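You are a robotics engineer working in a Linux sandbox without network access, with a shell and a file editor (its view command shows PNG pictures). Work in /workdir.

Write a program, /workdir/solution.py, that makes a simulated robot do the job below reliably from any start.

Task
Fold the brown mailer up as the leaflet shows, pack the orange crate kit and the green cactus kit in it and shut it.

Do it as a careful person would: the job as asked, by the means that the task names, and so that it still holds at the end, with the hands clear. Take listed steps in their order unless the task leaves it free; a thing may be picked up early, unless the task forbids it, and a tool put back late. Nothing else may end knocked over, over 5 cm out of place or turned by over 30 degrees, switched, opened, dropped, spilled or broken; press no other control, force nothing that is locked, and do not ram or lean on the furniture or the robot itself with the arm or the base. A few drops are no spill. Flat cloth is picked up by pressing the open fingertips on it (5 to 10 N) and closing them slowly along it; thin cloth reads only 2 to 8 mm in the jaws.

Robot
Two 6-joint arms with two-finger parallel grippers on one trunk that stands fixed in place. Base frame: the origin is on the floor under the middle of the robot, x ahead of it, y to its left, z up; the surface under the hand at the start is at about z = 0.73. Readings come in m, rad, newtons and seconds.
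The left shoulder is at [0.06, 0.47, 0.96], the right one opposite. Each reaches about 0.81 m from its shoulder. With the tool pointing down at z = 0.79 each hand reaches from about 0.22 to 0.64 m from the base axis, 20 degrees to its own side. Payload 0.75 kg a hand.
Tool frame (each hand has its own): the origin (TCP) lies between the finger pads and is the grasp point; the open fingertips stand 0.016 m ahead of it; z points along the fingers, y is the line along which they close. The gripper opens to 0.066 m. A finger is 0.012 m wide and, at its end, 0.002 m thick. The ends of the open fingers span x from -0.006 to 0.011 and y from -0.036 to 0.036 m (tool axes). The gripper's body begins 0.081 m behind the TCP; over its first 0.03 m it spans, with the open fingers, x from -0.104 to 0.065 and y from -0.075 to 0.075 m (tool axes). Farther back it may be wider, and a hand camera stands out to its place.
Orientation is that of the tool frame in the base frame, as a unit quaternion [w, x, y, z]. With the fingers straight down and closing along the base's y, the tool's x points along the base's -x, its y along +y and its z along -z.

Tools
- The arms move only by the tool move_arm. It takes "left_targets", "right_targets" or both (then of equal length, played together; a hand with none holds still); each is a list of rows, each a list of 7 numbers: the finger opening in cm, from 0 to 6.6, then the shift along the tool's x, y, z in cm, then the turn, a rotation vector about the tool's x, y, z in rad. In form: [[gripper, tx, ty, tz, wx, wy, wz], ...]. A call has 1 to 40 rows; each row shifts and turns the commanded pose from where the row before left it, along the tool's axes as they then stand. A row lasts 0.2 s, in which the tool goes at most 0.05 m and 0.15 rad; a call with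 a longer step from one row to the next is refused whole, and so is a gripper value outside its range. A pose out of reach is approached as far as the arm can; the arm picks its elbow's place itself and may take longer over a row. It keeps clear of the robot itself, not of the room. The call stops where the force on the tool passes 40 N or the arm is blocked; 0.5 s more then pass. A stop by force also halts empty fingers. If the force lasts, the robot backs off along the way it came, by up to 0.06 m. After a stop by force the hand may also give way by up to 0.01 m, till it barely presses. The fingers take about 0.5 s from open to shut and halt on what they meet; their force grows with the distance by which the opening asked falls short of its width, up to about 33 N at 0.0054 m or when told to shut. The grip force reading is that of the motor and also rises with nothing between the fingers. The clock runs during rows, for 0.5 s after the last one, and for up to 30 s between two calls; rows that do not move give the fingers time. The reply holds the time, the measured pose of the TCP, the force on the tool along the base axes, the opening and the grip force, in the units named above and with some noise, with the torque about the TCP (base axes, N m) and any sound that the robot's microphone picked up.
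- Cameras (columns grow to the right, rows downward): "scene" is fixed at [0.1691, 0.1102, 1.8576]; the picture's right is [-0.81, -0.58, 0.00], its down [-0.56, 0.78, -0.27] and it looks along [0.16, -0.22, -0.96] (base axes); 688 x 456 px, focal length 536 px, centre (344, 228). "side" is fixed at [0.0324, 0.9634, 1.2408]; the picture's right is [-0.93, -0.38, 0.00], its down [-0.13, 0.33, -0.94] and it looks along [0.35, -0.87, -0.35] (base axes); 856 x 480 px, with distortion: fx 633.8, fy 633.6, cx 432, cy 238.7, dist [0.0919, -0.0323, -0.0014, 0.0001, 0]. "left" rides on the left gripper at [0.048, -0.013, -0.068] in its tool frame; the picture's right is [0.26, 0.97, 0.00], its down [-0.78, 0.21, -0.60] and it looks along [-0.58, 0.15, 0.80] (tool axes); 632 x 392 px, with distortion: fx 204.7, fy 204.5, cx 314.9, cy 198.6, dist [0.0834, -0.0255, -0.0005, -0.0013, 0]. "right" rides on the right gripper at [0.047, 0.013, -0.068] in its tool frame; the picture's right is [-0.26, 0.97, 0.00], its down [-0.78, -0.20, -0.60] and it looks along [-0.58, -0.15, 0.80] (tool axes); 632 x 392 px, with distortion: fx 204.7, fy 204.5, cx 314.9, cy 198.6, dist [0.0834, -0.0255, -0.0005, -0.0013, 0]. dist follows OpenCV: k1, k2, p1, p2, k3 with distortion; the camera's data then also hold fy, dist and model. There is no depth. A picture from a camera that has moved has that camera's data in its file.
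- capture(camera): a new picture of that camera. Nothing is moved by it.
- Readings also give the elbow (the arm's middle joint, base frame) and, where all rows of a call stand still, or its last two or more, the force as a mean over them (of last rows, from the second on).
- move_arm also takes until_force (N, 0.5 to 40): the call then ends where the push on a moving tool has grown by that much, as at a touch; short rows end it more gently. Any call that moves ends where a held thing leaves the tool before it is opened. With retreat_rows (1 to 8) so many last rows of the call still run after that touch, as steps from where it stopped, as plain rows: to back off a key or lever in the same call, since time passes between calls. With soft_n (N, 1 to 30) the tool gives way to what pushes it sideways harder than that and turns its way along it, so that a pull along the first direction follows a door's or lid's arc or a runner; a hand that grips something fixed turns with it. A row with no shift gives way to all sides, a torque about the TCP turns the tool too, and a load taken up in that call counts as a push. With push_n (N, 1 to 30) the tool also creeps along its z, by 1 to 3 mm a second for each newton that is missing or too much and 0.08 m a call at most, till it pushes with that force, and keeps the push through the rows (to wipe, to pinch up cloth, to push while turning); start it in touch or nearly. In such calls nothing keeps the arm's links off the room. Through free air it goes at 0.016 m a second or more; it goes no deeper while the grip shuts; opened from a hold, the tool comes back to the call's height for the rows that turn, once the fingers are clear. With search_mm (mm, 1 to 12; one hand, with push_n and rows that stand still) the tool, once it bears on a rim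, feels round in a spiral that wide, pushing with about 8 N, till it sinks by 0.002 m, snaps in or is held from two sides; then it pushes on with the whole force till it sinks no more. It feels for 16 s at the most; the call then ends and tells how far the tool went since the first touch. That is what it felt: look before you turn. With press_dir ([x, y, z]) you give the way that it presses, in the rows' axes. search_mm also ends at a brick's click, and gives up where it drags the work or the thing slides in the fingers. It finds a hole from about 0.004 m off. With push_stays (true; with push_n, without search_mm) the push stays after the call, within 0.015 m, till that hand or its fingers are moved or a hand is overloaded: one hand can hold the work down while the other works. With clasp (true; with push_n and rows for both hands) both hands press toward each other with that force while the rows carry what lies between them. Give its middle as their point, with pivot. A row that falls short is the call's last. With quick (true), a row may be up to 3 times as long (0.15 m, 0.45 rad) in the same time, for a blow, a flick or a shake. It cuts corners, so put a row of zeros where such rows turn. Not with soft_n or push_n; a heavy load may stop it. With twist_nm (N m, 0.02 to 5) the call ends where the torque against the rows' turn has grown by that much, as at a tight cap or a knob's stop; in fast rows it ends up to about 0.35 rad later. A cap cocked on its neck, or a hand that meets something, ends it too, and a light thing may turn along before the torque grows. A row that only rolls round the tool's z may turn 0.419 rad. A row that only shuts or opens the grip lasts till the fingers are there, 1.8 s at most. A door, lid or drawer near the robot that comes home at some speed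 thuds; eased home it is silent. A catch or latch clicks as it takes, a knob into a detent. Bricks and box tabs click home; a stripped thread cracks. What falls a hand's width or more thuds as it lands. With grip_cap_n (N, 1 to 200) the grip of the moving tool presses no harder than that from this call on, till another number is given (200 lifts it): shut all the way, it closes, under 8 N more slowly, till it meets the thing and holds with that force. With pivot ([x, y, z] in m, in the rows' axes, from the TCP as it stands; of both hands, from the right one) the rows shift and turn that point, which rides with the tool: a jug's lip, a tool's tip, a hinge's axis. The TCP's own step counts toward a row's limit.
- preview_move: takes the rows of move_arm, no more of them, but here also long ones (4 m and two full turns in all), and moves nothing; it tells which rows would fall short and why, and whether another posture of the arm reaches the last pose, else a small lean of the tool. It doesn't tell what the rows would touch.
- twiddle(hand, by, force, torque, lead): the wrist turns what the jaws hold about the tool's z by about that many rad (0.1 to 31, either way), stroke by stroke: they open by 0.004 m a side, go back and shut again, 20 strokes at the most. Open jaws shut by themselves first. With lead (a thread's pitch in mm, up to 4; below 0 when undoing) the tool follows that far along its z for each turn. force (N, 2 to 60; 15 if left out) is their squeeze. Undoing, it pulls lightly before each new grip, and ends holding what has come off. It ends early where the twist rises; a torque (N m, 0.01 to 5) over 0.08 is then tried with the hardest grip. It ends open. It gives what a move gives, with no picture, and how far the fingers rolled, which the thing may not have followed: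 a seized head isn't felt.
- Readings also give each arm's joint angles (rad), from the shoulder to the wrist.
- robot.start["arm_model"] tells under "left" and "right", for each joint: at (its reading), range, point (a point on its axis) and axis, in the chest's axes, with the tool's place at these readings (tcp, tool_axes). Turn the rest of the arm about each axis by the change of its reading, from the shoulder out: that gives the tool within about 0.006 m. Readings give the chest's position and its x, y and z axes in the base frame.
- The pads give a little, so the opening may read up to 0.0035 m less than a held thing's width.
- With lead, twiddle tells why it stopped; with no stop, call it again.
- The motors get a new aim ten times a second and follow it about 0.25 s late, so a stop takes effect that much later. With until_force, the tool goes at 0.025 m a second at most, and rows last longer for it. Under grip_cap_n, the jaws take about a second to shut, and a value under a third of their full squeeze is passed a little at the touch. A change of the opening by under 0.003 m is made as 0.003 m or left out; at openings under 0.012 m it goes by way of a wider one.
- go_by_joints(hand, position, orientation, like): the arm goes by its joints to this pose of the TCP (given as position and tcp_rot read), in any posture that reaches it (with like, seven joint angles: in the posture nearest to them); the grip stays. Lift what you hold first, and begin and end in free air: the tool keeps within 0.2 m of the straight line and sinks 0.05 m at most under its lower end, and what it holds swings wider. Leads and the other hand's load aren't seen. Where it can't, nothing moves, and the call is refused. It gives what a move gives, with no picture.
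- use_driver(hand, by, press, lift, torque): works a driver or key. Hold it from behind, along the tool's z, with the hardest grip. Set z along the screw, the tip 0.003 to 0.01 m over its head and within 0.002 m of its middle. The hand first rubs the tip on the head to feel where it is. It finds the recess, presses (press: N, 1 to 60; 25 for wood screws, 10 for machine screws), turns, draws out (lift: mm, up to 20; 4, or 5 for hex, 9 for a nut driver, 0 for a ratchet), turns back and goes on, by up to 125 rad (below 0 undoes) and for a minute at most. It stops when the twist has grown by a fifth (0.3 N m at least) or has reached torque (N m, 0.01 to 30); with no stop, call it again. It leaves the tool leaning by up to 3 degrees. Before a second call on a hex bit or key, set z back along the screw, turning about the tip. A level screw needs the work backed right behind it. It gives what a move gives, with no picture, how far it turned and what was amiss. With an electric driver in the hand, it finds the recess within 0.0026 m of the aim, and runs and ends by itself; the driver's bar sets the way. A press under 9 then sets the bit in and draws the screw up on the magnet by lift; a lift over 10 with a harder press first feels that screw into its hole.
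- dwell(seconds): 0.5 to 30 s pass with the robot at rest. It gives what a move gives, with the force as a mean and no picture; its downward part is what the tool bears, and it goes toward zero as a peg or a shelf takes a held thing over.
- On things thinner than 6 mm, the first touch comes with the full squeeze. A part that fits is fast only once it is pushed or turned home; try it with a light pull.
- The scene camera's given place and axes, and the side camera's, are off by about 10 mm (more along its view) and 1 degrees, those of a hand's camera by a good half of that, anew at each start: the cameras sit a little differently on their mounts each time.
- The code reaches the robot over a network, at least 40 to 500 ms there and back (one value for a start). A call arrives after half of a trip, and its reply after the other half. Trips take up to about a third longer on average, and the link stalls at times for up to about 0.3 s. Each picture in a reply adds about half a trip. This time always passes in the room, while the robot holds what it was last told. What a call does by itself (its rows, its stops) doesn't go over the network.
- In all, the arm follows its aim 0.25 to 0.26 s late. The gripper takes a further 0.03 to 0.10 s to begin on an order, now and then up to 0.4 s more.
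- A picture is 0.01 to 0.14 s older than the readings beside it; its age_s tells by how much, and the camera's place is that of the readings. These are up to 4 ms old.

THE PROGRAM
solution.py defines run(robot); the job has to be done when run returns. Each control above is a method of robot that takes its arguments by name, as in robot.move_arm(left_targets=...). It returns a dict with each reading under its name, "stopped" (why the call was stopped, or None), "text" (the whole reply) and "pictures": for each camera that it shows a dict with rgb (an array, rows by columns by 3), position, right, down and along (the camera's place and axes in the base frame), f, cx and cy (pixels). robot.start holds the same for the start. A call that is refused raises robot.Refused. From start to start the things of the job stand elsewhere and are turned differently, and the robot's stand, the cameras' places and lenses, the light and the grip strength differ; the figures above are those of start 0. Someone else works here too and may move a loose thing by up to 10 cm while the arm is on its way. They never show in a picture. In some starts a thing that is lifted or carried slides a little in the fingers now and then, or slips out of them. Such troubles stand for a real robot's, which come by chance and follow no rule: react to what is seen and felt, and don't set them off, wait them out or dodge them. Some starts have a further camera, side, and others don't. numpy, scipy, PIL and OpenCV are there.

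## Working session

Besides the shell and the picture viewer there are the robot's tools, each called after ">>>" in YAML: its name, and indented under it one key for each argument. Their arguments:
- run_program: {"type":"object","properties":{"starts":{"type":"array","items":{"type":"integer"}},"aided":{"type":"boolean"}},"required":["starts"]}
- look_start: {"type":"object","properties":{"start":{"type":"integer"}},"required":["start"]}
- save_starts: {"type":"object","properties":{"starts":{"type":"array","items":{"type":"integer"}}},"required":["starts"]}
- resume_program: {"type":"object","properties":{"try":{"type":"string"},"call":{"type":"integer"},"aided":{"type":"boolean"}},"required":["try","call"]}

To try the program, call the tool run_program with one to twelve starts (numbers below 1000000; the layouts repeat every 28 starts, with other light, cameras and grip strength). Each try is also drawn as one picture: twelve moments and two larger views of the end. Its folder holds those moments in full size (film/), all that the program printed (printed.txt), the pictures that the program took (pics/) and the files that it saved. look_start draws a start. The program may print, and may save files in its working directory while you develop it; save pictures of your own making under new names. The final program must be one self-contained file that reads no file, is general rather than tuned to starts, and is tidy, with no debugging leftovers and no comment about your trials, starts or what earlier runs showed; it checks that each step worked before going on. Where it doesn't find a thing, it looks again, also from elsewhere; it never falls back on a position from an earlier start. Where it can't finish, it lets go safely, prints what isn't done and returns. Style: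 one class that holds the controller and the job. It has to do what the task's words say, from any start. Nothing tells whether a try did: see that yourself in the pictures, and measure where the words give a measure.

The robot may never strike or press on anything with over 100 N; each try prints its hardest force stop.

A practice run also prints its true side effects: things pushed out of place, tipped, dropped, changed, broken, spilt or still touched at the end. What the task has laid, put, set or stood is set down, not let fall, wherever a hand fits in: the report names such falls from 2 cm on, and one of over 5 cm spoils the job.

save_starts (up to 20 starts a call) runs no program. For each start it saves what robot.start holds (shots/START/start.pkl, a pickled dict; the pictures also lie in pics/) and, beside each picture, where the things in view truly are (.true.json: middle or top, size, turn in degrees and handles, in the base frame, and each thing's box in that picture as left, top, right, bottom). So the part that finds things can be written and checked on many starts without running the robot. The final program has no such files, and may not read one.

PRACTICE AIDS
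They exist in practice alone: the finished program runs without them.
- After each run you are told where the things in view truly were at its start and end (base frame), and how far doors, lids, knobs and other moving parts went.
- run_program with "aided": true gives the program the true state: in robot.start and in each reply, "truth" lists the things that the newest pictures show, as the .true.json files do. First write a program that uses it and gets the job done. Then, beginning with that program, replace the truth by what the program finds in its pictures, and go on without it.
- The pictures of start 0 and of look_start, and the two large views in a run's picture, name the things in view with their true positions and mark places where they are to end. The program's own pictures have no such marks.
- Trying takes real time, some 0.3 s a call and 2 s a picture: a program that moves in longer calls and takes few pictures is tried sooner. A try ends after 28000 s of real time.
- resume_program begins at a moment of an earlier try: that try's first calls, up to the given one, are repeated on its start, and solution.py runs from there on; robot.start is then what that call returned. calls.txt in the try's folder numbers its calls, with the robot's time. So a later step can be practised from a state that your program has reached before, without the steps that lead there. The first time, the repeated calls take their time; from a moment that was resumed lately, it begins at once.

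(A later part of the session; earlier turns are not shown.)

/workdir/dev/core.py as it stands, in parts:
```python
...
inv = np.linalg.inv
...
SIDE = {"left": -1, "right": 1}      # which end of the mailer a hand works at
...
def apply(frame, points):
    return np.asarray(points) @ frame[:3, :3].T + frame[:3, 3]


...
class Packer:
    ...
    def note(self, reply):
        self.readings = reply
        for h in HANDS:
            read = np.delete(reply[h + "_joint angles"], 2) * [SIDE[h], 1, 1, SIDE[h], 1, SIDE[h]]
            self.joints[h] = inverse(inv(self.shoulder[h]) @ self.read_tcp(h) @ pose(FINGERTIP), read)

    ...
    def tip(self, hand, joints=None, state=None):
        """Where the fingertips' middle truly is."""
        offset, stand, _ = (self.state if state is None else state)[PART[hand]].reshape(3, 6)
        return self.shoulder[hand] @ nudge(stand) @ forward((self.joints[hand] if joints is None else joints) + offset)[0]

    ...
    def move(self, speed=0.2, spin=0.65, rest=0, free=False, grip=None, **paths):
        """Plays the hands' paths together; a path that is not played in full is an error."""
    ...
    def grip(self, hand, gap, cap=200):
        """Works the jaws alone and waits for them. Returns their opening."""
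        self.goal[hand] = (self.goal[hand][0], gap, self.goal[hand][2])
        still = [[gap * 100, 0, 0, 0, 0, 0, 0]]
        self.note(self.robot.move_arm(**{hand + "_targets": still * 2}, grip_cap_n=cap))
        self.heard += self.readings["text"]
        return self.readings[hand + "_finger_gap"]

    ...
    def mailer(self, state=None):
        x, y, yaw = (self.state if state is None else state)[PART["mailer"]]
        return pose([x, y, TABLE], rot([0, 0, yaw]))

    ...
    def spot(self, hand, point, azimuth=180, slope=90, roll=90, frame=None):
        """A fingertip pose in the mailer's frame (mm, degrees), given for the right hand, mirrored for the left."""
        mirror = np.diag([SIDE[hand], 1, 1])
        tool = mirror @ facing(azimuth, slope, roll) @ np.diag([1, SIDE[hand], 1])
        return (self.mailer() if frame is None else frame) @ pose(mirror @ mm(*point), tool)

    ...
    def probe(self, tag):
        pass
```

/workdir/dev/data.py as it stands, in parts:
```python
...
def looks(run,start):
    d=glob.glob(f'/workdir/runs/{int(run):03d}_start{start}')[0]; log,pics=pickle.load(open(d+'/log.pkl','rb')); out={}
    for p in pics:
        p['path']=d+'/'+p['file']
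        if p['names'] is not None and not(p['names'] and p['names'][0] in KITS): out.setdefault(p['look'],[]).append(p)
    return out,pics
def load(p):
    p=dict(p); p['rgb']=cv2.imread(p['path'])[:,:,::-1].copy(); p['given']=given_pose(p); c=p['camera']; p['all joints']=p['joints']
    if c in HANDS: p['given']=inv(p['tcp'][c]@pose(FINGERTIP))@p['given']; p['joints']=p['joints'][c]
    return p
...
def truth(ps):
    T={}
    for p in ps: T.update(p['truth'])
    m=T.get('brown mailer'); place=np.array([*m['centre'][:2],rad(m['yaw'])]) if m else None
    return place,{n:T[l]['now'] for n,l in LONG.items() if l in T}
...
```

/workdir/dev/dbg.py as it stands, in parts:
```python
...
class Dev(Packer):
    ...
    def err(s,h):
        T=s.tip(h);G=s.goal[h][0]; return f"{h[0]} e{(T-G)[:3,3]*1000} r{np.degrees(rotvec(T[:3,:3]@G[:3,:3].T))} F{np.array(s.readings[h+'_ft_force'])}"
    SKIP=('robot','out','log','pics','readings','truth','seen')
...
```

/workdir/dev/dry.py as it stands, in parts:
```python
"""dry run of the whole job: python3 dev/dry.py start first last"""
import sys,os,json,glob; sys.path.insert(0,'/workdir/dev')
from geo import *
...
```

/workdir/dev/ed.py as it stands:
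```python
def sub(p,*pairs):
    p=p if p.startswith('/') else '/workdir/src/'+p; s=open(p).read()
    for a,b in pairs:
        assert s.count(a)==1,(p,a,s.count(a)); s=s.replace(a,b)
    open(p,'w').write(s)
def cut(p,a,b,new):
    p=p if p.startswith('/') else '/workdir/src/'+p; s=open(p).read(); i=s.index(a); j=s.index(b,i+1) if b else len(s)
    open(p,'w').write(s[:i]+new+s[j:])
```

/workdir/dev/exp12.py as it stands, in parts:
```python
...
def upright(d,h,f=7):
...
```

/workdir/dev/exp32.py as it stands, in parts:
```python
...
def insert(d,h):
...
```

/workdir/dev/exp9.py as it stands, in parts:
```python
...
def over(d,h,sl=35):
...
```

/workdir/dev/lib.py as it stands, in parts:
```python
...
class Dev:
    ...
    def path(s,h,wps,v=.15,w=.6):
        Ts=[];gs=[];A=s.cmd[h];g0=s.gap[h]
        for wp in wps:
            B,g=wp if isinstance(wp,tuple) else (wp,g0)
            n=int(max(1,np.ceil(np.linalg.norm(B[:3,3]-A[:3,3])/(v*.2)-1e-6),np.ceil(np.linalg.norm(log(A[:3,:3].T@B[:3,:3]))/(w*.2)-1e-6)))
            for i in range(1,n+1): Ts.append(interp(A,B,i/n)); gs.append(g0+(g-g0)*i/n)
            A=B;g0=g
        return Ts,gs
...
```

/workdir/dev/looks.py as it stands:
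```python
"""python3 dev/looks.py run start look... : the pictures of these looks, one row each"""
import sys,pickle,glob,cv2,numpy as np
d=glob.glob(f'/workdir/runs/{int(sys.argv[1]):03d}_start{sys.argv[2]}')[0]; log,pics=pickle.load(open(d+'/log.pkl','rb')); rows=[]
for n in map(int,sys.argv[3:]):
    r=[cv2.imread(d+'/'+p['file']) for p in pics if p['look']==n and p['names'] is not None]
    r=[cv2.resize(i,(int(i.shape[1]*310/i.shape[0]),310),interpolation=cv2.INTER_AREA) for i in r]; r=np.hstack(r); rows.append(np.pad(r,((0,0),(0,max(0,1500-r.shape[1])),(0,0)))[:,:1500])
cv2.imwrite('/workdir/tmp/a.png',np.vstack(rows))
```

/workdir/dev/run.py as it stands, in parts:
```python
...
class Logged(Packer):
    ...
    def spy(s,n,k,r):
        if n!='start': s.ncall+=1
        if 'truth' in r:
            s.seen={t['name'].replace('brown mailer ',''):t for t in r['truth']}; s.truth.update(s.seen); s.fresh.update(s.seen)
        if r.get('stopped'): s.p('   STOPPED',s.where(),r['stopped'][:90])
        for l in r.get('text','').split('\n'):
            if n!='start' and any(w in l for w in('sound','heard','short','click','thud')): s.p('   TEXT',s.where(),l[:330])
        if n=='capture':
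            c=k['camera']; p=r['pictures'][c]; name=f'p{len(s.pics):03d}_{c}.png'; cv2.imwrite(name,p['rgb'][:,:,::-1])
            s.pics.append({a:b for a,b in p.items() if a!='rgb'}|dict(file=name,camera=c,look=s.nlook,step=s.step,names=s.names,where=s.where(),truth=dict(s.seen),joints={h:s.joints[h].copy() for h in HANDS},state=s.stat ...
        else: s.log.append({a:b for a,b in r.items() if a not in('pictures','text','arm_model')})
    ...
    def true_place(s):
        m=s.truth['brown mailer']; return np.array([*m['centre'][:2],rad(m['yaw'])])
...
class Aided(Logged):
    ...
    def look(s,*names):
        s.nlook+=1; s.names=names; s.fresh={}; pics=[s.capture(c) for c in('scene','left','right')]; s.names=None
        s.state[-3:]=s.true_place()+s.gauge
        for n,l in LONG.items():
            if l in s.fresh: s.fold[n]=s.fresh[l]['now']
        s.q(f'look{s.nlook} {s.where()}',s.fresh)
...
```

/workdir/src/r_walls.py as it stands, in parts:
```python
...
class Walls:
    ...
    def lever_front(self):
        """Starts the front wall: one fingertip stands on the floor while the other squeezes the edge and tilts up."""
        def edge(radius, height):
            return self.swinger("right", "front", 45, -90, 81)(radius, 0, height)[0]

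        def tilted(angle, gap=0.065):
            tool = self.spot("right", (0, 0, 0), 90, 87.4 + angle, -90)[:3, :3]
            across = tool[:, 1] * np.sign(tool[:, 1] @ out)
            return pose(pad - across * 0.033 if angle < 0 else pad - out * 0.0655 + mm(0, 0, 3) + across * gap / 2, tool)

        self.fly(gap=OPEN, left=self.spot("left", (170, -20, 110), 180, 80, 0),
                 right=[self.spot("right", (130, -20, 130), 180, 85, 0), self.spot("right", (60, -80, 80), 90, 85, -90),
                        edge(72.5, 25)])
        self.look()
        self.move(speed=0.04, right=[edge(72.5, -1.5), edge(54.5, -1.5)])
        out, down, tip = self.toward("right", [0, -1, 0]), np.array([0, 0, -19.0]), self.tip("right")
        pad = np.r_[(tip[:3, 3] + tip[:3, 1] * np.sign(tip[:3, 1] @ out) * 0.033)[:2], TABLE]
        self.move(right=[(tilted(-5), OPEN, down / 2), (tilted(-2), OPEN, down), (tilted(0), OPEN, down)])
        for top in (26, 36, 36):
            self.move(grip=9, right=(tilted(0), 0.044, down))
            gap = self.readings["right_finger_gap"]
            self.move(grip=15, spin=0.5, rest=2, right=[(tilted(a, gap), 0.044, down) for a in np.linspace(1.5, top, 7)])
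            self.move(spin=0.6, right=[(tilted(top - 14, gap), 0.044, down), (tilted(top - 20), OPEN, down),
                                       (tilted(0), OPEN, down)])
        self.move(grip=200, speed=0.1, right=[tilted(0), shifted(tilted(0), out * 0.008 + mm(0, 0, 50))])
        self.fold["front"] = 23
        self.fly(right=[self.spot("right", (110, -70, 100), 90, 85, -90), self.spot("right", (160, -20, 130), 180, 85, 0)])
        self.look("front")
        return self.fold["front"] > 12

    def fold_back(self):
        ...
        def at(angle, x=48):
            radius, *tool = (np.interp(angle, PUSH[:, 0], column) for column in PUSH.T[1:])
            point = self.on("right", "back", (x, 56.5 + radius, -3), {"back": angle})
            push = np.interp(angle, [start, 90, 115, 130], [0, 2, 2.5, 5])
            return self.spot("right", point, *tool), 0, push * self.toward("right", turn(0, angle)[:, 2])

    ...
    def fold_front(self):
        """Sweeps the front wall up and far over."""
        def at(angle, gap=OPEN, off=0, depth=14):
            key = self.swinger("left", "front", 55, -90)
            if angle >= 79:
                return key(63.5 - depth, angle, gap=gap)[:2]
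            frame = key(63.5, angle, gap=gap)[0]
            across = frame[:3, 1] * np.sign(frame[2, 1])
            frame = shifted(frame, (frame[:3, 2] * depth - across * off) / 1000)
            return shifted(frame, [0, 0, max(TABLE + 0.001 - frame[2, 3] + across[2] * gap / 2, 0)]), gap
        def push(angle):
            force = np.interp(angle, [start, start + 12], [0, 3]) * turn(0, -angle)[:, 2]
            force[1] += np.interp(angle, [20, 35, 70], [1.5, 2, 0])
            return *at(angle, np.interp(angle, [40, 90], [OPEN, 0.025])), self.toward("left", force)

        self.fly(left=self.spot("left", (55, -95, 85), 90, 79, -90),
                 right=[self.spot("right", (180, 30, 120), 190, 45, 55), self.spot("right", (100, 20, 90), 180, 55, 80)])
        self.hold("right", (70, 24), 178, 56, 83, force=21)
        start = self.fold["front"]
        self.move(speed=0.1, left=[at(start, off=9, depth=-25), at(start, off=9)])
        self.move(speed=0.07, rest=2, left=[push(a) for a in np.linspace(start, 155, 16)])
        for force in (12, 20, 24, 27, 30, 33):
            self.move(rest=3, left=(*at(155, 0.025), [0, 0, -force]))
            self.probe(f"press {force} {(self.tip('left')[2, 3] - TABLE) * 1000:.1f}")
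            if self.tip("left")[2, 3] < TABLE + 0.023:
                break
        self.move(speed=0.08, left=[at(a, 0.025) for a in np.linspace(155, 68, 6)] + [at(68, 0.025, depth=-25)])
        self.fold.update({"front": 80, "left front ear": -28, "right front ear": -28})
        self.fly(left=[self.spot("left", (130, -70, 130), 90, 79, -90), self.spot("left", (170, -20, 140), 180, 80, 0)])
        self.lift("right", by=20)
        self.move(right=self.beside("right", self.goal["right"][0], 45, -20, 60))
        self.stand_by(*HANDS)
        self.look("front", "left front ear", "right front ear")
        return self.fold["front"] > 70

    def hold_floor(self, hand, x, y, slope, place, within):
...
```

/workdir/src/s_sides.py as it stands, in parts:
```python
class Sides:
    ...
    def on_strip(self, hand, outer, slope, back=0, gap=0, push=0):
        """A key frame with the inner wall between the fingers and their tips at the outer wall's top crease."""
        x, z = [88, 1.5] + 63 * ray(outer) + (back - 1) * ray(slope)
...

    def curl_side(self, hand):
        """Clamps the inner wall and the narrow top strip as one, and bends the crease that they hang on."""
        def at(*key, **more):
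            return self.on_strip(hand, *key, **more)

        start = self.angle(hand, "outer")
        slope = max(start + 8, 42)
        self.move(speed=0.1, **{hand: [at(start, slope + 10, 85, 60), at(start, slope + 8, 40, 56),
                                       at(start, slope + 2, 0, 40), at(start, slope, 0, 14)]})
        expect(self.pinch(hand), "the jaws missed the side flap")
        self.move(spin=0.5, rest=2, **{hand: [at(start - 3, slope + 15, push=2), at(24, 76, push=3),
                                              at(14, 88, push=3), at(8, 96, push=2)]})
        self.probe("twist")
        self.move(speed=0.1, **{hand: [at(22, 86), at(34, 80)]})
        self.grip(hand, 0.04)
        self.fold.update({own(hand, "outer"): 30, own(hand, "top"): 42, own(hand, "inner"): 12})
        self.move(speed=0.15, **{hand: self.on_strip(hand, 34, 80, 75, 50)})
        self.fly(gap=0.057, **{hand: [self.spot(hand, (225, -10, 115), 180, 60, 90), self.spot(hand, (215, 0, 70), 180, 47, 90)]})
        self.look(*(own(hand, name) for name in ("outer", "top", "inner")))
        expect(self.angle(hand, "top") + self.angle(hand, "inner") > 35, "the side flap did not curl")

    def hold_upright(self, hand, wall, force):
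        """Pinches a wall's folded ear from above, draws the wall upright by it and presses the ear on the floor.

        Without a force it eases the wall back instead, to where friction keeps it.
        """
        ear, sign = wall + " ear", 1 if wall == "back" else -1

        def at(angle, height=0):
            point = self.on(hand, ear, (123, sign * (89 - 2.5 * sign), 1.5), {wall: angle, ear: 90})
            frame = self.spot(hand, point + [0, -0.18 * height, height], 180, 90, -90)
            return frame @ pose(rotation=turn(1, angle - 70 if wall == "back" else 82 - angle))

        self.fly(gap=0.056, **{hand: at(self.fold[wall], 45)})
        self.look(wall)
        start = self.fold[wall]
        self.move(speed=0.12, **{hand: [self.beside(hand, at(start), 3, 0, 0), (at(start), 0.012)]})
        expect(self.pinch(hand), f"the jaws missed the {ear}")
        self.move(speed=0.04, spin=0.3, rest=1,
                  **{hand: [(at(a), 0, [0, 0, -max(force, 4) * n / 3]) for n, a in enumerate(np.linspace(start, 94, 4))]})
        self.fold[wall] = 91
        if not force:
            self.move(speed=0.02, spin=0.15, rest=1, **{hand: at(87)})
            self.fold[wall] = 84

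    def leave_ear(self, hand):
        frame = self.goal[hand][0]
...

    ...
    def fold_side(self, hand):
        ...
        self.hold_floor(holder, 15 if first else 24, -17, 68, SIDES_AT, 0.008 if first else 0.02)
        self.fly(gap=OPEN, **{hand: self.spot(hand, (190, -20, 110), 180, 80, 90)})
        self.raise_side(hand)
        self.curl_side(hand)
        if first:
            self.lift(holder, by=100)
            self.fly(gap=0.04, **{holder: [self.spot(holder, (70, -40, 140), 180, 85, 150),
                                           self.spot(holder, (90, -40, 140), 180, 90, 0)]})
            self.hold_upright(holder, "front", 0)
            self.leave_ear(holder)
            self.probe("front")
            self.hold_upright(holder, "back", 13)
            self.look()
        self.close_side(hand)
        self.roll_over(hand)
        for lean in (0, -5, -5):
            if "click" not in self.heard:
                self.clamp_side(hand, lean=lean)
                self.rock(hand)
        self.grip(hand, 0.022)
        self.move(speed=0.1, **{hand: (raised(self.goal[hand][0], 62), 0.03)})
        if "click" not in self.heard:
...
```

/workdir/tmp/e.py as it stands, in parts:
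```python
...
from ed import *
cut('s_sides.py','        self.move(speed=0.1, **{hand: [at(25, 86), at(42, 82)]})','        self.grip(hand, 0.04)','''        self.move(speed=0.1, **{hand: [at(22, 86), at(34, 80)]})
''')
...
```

```bash
cd /workdir; sed -i 's/ | grep -v "  ear"//' dev/LG; dev/LG 105 133 'rw|L|lw'
```

```text
resumed /workdir/runs/103_start133/ck_08_312.7.pkl 312.0
== 8 fold the front wall (call 188, 314s, real cpu 0s)
193 look23 fold_front>hold | 402,-37,-100 F=78 B=70 lfe=-26 rfe=-27
197   press 12 23.1 le-5,4,-3 g23.6 re-3,0,-0 g0.0 | 404,-36,-101 F=159 B=69 lfe=-70 rfe=-70
198   press 20 22.0 le-5,5,-4 g24.7 re-3,0,-0 g0.0 | 404,-36,-101 F=160 B=69 lfe=-75 rfe=-75
206 look24 fold_front | 404,-35,-101 lfe=-39 rfe=-39
== 9 fold the right ears (call 207, 346s, real cpu 1s)
212 look25 hold_floor>hold | 404,-35,-101 F=88 B=69 lfe=-39 rfe=-39
218 look26 fold_ears>crease | 404,-35,-101 F=88 B=69 lfe=-39 rfe=-39
229 look27 fold_ears>fold_ear | 404,-35,-101 F=88 B=71 lfe=-39 rfe=-39
231   ear le-2,4,2 g25.8 re-0,1,-0 g0.0 | 404,-35,-101 F=88 B=82 lfe=-39 rfe=-39 rbe=28
232   ear le-2,4,2 g25.8 re-1,-0,-1 g0.0 | 404,-35,-101 F=88 B=73 lfe=-39 rfe=-39 rbe=90
233   ear le-2,4,2 g25.8 re-5,1,2 g0.0 | 404,-35,-101 F=88 B=67 lfe=-39 rfe=-39 rbe=134
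234   ear le-2,4,2 g25.8 re-5,-0,2 g0.0 | 404,-35,-101 F=88 B=56 lfe=-39 rfe=-39 rbe=163
240 look28 fold_ears>fold_ear | 404,-35,-101 F=88 B=57 lfe=-39 rfe=-39 rbe=84
242   ear le-2,4,2 g25.8 re-6,4,4 g0.0 | 404,-35,-101 F=93 B=57 lfe=-39 rfe=15 rbe=84
243   ear le-2,4,2 g25.8 re-3,4,3 g0.0 | 404,-35,-101 F=92 B=57 lfe=-39 rfe=76 rbe=84
244   ear le-2,4,2 g25.8 re-2,7,3 g0.0 | 404,-35,-101 F=88 B=57 lfe=-39 rfe=120 rbe=84
245   ear le-2,3,2 g25.8 re-2,8,3 g0.0 | 404,-35,-101 F=81 B=58 lfe=-39 rfe=160 rbe=88
253 look29 fold_ears | 404,-35,-101 lfe=-39 rfe=83 rbe=84
== 10 fold the left ears (call 254, 423s, real cpu 2s)
259 look30 hold_floor>hold | 404,-35,-101 F=81 B=58 lfe=-39 rfe=83 rbe=84
265 look31 fold_ears>fold_ear | 404,-35,-101 F=81 B=58 lfe=-39 rfe=83 rbe=84
267   ear le-6,4,-1 g0.0 re-2,-0,0 g25.5 | 404,-35,-101 F=81 B=80 lfe=-39 lbe=23 rfe=83 rbe=84
268   ear le-4,3,-3 g0.0 re-2,-0,0 g25.5 | 403,-35,-101 F=81 B=75 lfe=-39 lbe=84 rfe=83 rbe=84
269   ear le-0,1,-2 g0.0 re-2,-0,0 g25.5 | 403,-35,-101 F=81 B=68 lfe=-39 lbe=133 rfe=83 rbe=84
270   ear le0,-0,0 g0.0 re-2,-0,0 g25.5 | 403,-35,-101 F=81 B=58 lfe=-39 lbe=165 rfe=83 rbe=84
276 look32 fold_ears>fold_ear | 403,-35,-101 F=81 B=58 lfe=-39 lbe=85 rfe=83 rbe=84
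278   ear le2,0,2 g0.0 re-1,1,0 g25.8 | 404,-36,-101 F=89 B=58 lfe=7 lbe=85 rfe=83 rbe=84
279   ear le-2,2,2 g0.0 re-1,1,0 g25.8 | 404,-36,-101 F=91 B=58 lfe=70 lbe=85 rfe=83 rbe=84
280   ear le-3,4,0 g0.0 re-1,1,0 g25.8 | 404,-36,-101 F=88 B=58 lfe=119 lbe=85 rfe=83 rbe=84
281   ear le-3,5,0 g0.0 re-1,1,0 g25.8 | 404,-36,-101 F=82 B=58 lfe=167 lbe=85 rfe=83 rbe=84
289 look33 fold_ears | 405,-35,-101 lfe=86 lbe=85 rfe=83 rbe=84
== 11 fold the right side wall (call 290, 477s, real cpu 3s)
295 look34 hold_floor>hold | 405,-35,-101 F=82 B=58 lfe=86 lbe=85 rfe=83 rbe=84
301 look35 hold_floor>drag | 397,-24,-101 F=81 B=58 lfe=86 lbe=85 rfe=83 rbe=84
306 look36 raise_side>pry | 397,-23,-101 F=81 B=58 lfe=86 lbe=85 rfe=83 rbe=84
317 look37 raise_side | 399,-16,-99 F=81 B=58 lfe=86 lbe=85 ro=32 rt=3 ri=18 rfe=83 rbe=84
320   twist le-7,0,2 g26.2 re-1,2,-0 g2.3 | 399,-16,-99 F=81 B=58 lfe=86 lbe=85 ro=5 rt=88 ri=6 rfe=83 rbe=84
327 look38 curl_side | 399,-16,-99 F=81 B=58 lfe=86 lbe=85 ro=26 rt=45 ri=13 rfe=83 rbe=84
333 look39 hold_upright | 400,-17,-99 F=81 B=58 lfe=86 lbe=85 ro=25 rt=45 ri=13 rfe=83 rbe=84
340   front le-0,0,-1 g37.6 re-0,-3,-2 g56.6 | 398,-17,-100 F=86 B=59 lfe=86 lbe=85 ro=14 rt=45 ri=13 rfe=82 rbe=84
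344 look40 hold_upright | 398,-17,-100 B=59 lfe=86 lbe=85 ro=14 rt=45 ri=13 rbe=84
350 look41 fold_side | 402,-16,-97 F=86 B=92 lfe=86 lbe=88 rt=44 ri=13
352   closed le-4,1,1 g1.9 re-1,3,-1 g56.6 | 402,-15,-97 B=92 lfe=86 lbe=88 ro=13 rt=104 ri=30 rfe=83 rbe=84
353   up le-7,2,1 g1.9 re1,3,-2 g57.0 | 396,-6,-102 B=92 lfe=87 lbe=94 ro=20 rt=109 ri=30 rfe=101 rbe=107
354   in le-7,2,1 g1.9 re-2,-2,0 g38.0 | 396,-6,-102 F=86 B=92 lfe=87 lbe=94 rt=133 ri=33 rfe=97 rbe=98
355   in le-7,1,1 g1.9 re-6,-2,-2 g15.2 | 396,-6,-102 B=92 lfe=87 lbe=94 rt=111 ri=62 rfe=93 rbe=94
356   g10 le-6,1,1 g1.9 re-4,-2,-2 g11.0 | 396,-7,-102 B=92 lfe=86 lbe=93 rt=102 ri=71 rfe=90 rbe=91
GAVE UP the side wall does not close
```

```bash
cd /workdir
python3 - <<'E'
import sys; sys.path.insert(0,'dev')
from ed import *
cut('r_walls.py',"""        start = self.fold["front"]
        self.move(speed=0.1, left=[at(start, off=9""","""        self.fly(left=[self.spot("left", (130, -70, 130)""","""        for force in (14, 20, 25, 30):
            start = min(self.fold["front"], 70)
            self.move(speed=0.1, left=[at(start, off=9, depth=-25), at(start, off=9)])
            self.move(speed=0.07, left=[push(a) for a in np.linspace(start, 157, 16)])
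            self.move(rest=8, left=(*at(157, 0.025), [0, 0, -force]))
            self.probe(f"press {force}")
            self.move(speed=0.08, left=[at(a, 0.025) for a in np.linspace(157, 68, 6)] + [at(68, 0.04, depth=-25)])
            self.fold.update({"front": 84, "left front ear": -30, "right front ear": -30})
            self.look("front", "left front ear", "right front ear")
            if self.fold["front"] >= 84:
                break
""")
sub('r_walls.py',("""        self.look("front", "left front ear", "right front ear")
        return self.fold["front"] > 70
""","""        self.look("front")
        return self.fold["front"] >= 80
"""),('"""Sweeps the front wall up and far over."""','"""Sweeps the front wall up and presses it far over, until it stays nearly upright."""'))
sub('s_sides.py',("""        self.move(speed=0.1, **{hand: [at(22, 86), at(34, 80)]})
        self.grip(hand, 0.04)
        self.fold.update({own(hand, "outer"): 30, own(hand, "top"): 42, own(hand, "inner"): 12})
        self.move(speed=0.15, **{hand: self.on_strip(hand, 34, 80, 75, 50)})
""","""        self.move(speed=0.1, **{hand: [at(22, 86), at(38, 84)]})
        self.fold.update({own(hand, "outer"): 38, own(hand, "top"): 44, own(hand, "inner"): 12})

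    def let_side_go(self, hand):
        self.grip(hand, 0.04)
        self.fold[own(hand, "outer")] = 30
        self.move(speed=0.15, **{hand: self.on_strip(hand, 36, 80, 75, 50)})
"""),
("""            self.hold_upright(holder, "front", 0)
            self.leave_ear(holder)
            self.probe("front")
            self.hold_upright(holder, "back", 13)
            self.look()
""","""            if self.fold["front"] < 86:
                self.hold_upright(holder, "front", 0)
                self.leave_ear(holder)
                self.probe("front")
            self.hold_upright(holder, "back", 13)
            self.probe("back")
        self.let_side_go(hand)
"""),("rest=1, **{hand: at(87)})\n            self.fold[wall] = 84","rest=1, **{hand: at(90)})\n            self.fold[wall] = 87"))
E
dev/DR 21 5 12 | grep -v rock; grep -n dwell runs/105_start133/calls.txt | tail -4
```

```text
== 21: 5 lift the lid 43s
== 21: 6 lift the front wall 28s
== 21: 7 fold the back wall 23s
== 21: 8 fold the front wall 22s
== 21: 9 fold the right ears 55s
== 21: 10 fold the left ears 39s
146 fold_side:1341>roll_over:1270 r 5 HANDS 4 cmd 12
== 21: 11 fold the right side wall 105s
== 21: 12 fold the left side wall 79s
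187:187 313.6 s dwell
206:206 346.2 s dwell
253:253 423.1 s dwell
289:289 477.1 s dwell
```

>>> resume_program:
  try: "105_start133"
  call: 289
  aided: true

```text
start 133: the program ran to its end; ended at 690 s after 133 calls; force stops 0; side effects: mailer is still touched; picture: runs/106_start133/film.png
truly, at the start (base frame, m): brown mailer middle [0.297, -0.045, 0.731], turned -93.0 degrees; orange crate kit middle [0.491, 0.193, 0.738], turned -96.0 degrees; brown mailer inside top [0.301, -0.046, 0.733], turned -93.0 degrees; green cactus kit middle [0.346, 0.296, 0.739], turned -103.0 degrees; brown mailer left inner wall middle [0.308, 0.143, 0.731], turned to 0.0 degrees (shut 90.0, open 0.0); brown mailer left wall top middle [0.306, 0.109, 0.731], turned to 0.0 degrees (shut 90.0, open 0.0); brown mailer left outer wall middle [0.304, 0.074, 0.731], turned to -0.0 degrees (shut 90.0, open 0.0); pink-potted cactus middle [0.43, 0.365, 0.753], turned -81.0 degrees; brown mailer left back ear middle [0.39, 0.059, 0.731], turned to 0.0 degrees (shut 90.0, open 0.0); blue-potted cactus middle [0.49, 0.365, 0.745], turned -63.0 degrees; brown mailer left lid wing middle [0.477, 0.044, 0.731], turned to 0.0 degrees (shut 90.0, open 0.0); brown mailer left front ear middle [0.217, 0.07, 0.731], turned to -0.0 degrees (shut 90.0, open 0.0); red-potted cactus middle [0.43, 0.425, 0.745], turned -90.0 degrees; brown mailer front wall middle [0.209, -0.04, 0.731], turned to 0.0 degrees (shut 90.0, open 0.0); white-potted cactus middle [0.55, 0.365, 0.749], turned -45.0 degrees; brown mailer right outer wall middle [0.29, -0.165, 0.731], turned to -0.0 degrees (shut 90.0, open 0.0)
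truly, at the end (base frame, m): brown mailer middle [0.391, -0.011, 0.731], turned -90.0 degrees; orange crate kit middle [0.345, 0.414, 0.738], turned 45.0 degrees; brown mailer inside top [0.395, -0.011, 0.733], turned -90.0 degrees; green cactus kit middle [0.346, 0.296, 0.739], turned -103.0 degrees; brown mailer right inner wall middle [0.39, -0.092, 0.765], turned to 100.4 degrees (shut 90.0, open 0.0); brown mailer front wall middle [0.333, -0.01, 0.763], turned to 88.2 degrees (shut 90.0, open 0.0); brown mailer left wall top middle [0.392, 0.144, 0.732], turned to 0.1 degrees (shut 90.0, open 0.0); brown mailer right front ear middle [0.358, -0.096, 0.762], turned to 89.5 degrees (shut 90.0, open 0.0); brown mailer left outer wall middle [0.392, 0.109, 0.732], turned to 0.1 degrees (shut 90.0, open 0.0); brown mailer right outer wall middle [0.39, -0.099, 0.763], turned to 89.6 degrees (shut 90.0, open 0.0); brown mailer left front ear middle [0.359, 0.076, 0.762], turned to 86.0 degrees (shut 90.0, open 0.0); brown mailer left inner wall middle [0.392, 0.178, 0.732], turned to 0.1 degrees (shut 90.0, open 0.0); brown mailer right back ear middle [0.422, -0.096, 0.762], turned to 89.5 degrees (shut 90.0, open 0.0); brown mailer right wall top middle [0.39, -0.096, 0.795], turned to 78.9 degrees (shut 90.0, open 0.0); brown mailer left back ear middle [0.424, 0.076, 0.762], turned to 85.2 degrees (shut 90.0, open 0.0); brown mailer back wall middle [0.448, -0.011, 0.763], turned to 89.3 degrees (shut 90.0, open 0.0)
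truly, parts that move: brown mailer left inner wall turns from 90 (shut) to 0 (open) degrees: 0 at the start, -0.1 to 0.1 on the way, 0.1 at the end; brown mailer left wall top turns from 90 (shut) to 0 (open) degrees: 0 at the start, -0.1 to 0.1 on the way, 0.1 at the end; brown mailer left outer wall turns from 90 (shut) to 0 (open) degrees: -0 at the start, -0 to 0.8 on the way, 0.1 at the end; brown mailer left back ear turns from 90 (shut) to 0 (open) degrees: 0 at the start, -1.1 to 164.7 on the way, 85.2 at the end; brown mailer left lid wing turns from 90 (shut) to 0 (open) degrees: 0 at the start, 0 to 0.3 on the way, 0.2 at the end; brown mailer left front ear turns from 90 (shut) to 0 (open) degrees: -0 at the start, -74.9 to 166.7 on the way, 86 at the end; brown mailer front wall turns from 90 (shut) to 0 (open) degrees: 0 at the start, 0 to 160.2 on the way, 88.2 at the end; brown mailer right outer wall turns from 90 (shut) to 0 (open) degrees: -0 at the start, -0 to 90.4 on the way, 89.6 at the end
```

```bash
cd /workdir; dev/LG 106 133 'rw|L|lw'
```

```text
resumed /workdir/runs/105_start133/ck_11_477.1.pkl 477.1
== 11 fold the right side wall (call 291, 478s, real cpu 1s)
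296 look34 hold_floor>hold | 405,-35,-101 F=82 B=58 lfe=86 lbe=85 rfe=83 rbe=84
302 look35 hold_floor>drag | 396,-23,-101 F=82 B=58 lfe=86 lbe=85 rfe=83 rbe=84
307 look36 raise_side>pry | 396,-23,-101 F=82 B=58 lfe=86 lbe=85 rfe=83 rbe=84
318 look37 raise_side | 397,-16,-99 F=82 B=58 lfe=86 lbe=85 ro=32 rt=3 ri=18 rfe=83 rbe=84
321   twist le-7,-0,2 g26.2 re-1,2,-0 g2.3 | 397,-16,-99 F=82 B=58 lfe=86 lbe=85 ro=5 rt=85 ri=8 rfe=83 rbe=84
328 look38 hold_upright | 399,-13,-99 tilt1 F=82 B=58 lfe=86 lbe=85 ro=32 rt=47 ri=6 rfe=83 rbe=84
335   front le3,1,-1 g37.6 re-1,4,1 g2.3 | 399,-14,-99 F=89 B=58 lfe=86 lbe=85 ro=34 rt=45 ri=6 rfe=83 rbe=84
339 look39 hold_upright | 399,-14,-99 B=58 lfe=86 lbe=85 ro=34 rt=45 ri=6 rfe=83 rbe=84
342   back le-1,2,2 g1.9 re-1,4,2 g2.3 | 399,-13,-99 tilt1 B=92 lfe=86 lbe=90 ro=34 rt=45 ri=6 rfe=83 rbe=88
348 look40 let_side_go | 399,-13,-99 F=89 B=92 lfe=86 lbe=90 ro=26 rt=43 ri=13
350   closed le-1,1,2 g1.9 re-2,-0,-1 g57.0 | 399,-12,-99 B=92 lfe=86 lbe=90 ro=75 rt=57 ri=21 rfe=88 rbe=89
351   up le-2,1,2 g1.9 re-0,-1,-1 g57.8 | 394,-7,-102 B=92 lfe=86 lbe=94 ro=83 rt=59 ri=27 rfe=89 rbe=89
352   in le-3,2,2 g1.9 re-3,-2,1 g37.6 [o88.0 t78.7 tab 50.6,10.6] | 394,-6,-102 F=88 B=91 lfe=86 lbe=94 ro=88 rt=79 ri=73 rfe=89 rbe=89
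   STOPPED roll_over:1270 stopped in row 5 (right hand): the held thing left the tool; the commanded pose is now the
354   in le-2,0,2 g1.9 re-2,0,-4 g14.4 [o89.8 t69.5 tab 79.0,2.5] | 395,-9,-101 F=88 B=91 lfe=86 lbe=92 ro=90 rt=70 ri=108 rfe=90 rbe=90
   STOPPED roll_over>grip:520 stopped in row 2 (right hand): the held thing left the tool; the commanded pose is now the
355   g10 le-1,-1,3 g1.9 re-1,1,-4 g9.1 [o90.0 t69.8 tab 81.5,2.4] | 394,-10,-100 F=87 B=91 lfe=86 lbe=92 ro=90 rt=70 ri=110 rfe=90 rbe=90
358   clamped le-3,1,2 g1.9 re-2,2,0 g9.1 [o90.0 t69.3 tab 81.5,2.5] | 396,-8,-101 F=87 B=91 lfe=86 lbe=93 ro=90 rt=69 ri=111 rfe=90 rbe=90
359   rocked le-4,1,2 g1.9 re-2,2,-1 g9.5 [o90.4 t71.3 tab 81.5,2.2] | 396,-7,-100 F=87 B=91 lfe=86 lbe=93 ro=90 rt=71 ri=109 rfe=90 rbe=90
362   opened le-3,1,2 g1.9 re-2,-2,-9 g21.7 [o89.9 t69.4 tab 79.6,2.5] | 396,-7,-100 F=87 B=91 lfe=86 lbe=92 ro=90 rt=69 ri=109 rfe=90 rbe=90
365   clamped le-2,1,3 g1.9 re-1,1,-1 g8.7 [o90.0 t69.7 tab 81.5,2.4] | 399,-12,-98 F=87 B=91 lfe=86 lbe=90 ro=90 rt=70 ri=110 rfe=90 rbe=90
366   rocked le-5,3,3 g1.9 re-3,2,-1 g9.1 [o90.4 t79.0 tab 81.5,1.3] | 401,-9,-98 F=87 B=91 lfe=86 lbe=90 ro=90 rt=79 ri=101 rfe=90 rbe=90
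369   opened le-4,2,3 g1.9 re-3,-1,-8 g21.7 [o89.7 t76.6 tab 80.2,1.7] | 400,-10,-98 F=85 B=91 lfe=86 lbe=90 ro=90 rt=77 ri=102 rfe=90 rbe=90
372   clamped le-1,1,3 g1.9 re-0,0,-0 g8.7 [o89.7 t77.7 tab 81.6,1.5] | 399,-13,-98 F=85 B=91 lfe=86 lbe=89 ro=90 rt=78 ri=103 rfe=90 rbe=90
   TEXT rock:1290 heard: click, click
373   rocked le-5,2,2 g1.9 re-4,2,-1 g9.1 [o90.4 t81.1 tab 81.5,1.0] CLICK | 401,-9,-98 F=85 B=91 lfe=86 lbe=90 ro=90 rt=81 ri=99 rfe=90 rbe=90
376   opened le-3,1,3 g1.9 re-2,-1,-9 g21.7 [o89.6 t79.7 tab 80.2,1.3] CLICK | 398,-10,-99 F=88 B=91 lfe=86 lbe=91 ro=90 rt=80 ri=100 rfe=90 rbe=90
387 look41 fold_side | 403,-17,-98 F=88 B=91 lfe=86 ro=90 rt=80 ri=100 rfe=90 rbe=90
390   clamped le2,4,11 g40.7 re-4,2,-0 g8.4 CLICK | 403,-11,-97 F=88 B=90 lfe=86 lbe=85 ro=90 rt=80 ri=100 rfe=90 rbe=90
398 look42 fold_side | 395,-12,-89 lfe=86 lbe=85 ro=90 rt=79 ri=100 rfe=90 rbe=90
== 12 fold the left side wall (call 399, 652s, real cpu 2s)
404 look43 hold_floor>hold | 395,-12,-89 F=88 B=90 lfe=86 lbe=85 ro=90 rt=79 ri=100 rfe=90 rbe=90
410 look44 raise_side>pry | 391,-13,-91 F=88 B=89 lfe=86 lbe=85 ro=90 rt=79 ri=100 rfe=90 rbe=90
421 look45 raise_side | 391,-11,-90 F=88 B=89 lfe=86 lbe=85 ro=90 rt=79 ri=100 rfe=90 rbe=90
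GAVE UP the jaws missed the side flap
```

```bash
cd /workdir
cat > dev/tips.py <<'E'
"""tips.py run start hand t0 t1 : fingertip (calibrated) in the true mailer frame, per call"""
import sys,glob,pickle; sys.path.insert(0,'/workdir/dev')
from run import *
run,start,h,t0,t1=sys.argv[1:6]
d=glob.glob(f'/workdir/runs/{int(run):03d}_start{start}')[0]
log,pics=pickle.load(open(d+'/log.pkl','rb'))
s=Aided.__new__(Aided); s.__dict__.update(pickle.load(open(sorted(glob.glob(d+'/ck_*'))[0],'rb'))); s.truth=dict(s.truth)
for r in log:
    for t in r.get('truth',[]): s.truth[t['name'].replace('brown mailer ','')]=t
    if float(t0)<=r['clock']<=float(t1):
        s.note(r); s.state[-3:]=s.true_place()+s.gauge; T=inv(s.mailer())@s.tip(h); g=r[h+'_finger_gap']
        a,b=(apply(T,[0,k*g/2,0])*1000 for k in(1,-1))
        print(f"{r['clock']:.1f} mid",T[:3,3]*1000,'pads',a,b,'F',s.mailer()[:3,:3].T@r[h+'_ft_force'],(r['stopped'] or '')[:40])
E
sed -n 408,424p runs/106_start133/calls.txt | tr '\n' ';'; echo; python3 dev/tips.py 106 133 left 664 682; python3 dev/looks.py 106 133 44 45
```

```text
408 665.3 s capture;409 665.8 s capture;410 667.9 s move_arm;411 669.4 s move_arm;412 671.7 s move_arm;413 673.2 s move_arm;414 675.5 s move_arm;415 679.9 s move_arm;416 681.8 s move_arm;417 683.5 s move_arm;418 683.9 s capture;419 684.5 s capture;420 685.1 s capture;421 688.2 s move_arm;422 689.7 s move_arm;
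664.4 mid [-185.     5.6   46.7] pads [-217.     4.8   39.4] [-153.     6.4   54. ] F [-3.7 -5.5  2.9] 
667.9 mid [-177.9    9.    17.8] pads [-209.9    9.6   10.5] [-145.8    8.3   25.1] F [-5.8 -5.6  3.1] 
669.4 mid [-150.5   -2.    20.7] pads [-182.3    1.    13. ] [-118.7   -4.9   28.4] F [-5.1 -4.4  1. ] 
671.7 mid [-146.9   -4.6   55.6] pads [-178.8   -2.1   48.2] [-115.    -7.2   63. ] F [ 0.2  1.1 -5.5] 
673.2 mid [-176.8    7.7   79. ] pads [-208.8    8.6   71.7] [-144.8    6.7   86.2] F [ 7.6  6.7 -4.5] 
675.5 mid [-221.7   13.    14.5] pads [-221.7   13.    14.5] [-221.7   13.    14.5] F [-1.1 -4.8  4.8] 
679.9 mid [-77.9   3.1 120.1] pads [-77.9   3.1 120.1] [-77.9   3.1 120.1] F [-5.8 -6.8  2.1] 
681.8 mid [-171.8   12.1   71.6] pads [-171.8   12.1   71.6] [-171.8   12.1   71.6] F [0.5 0.4 3.3] 
```

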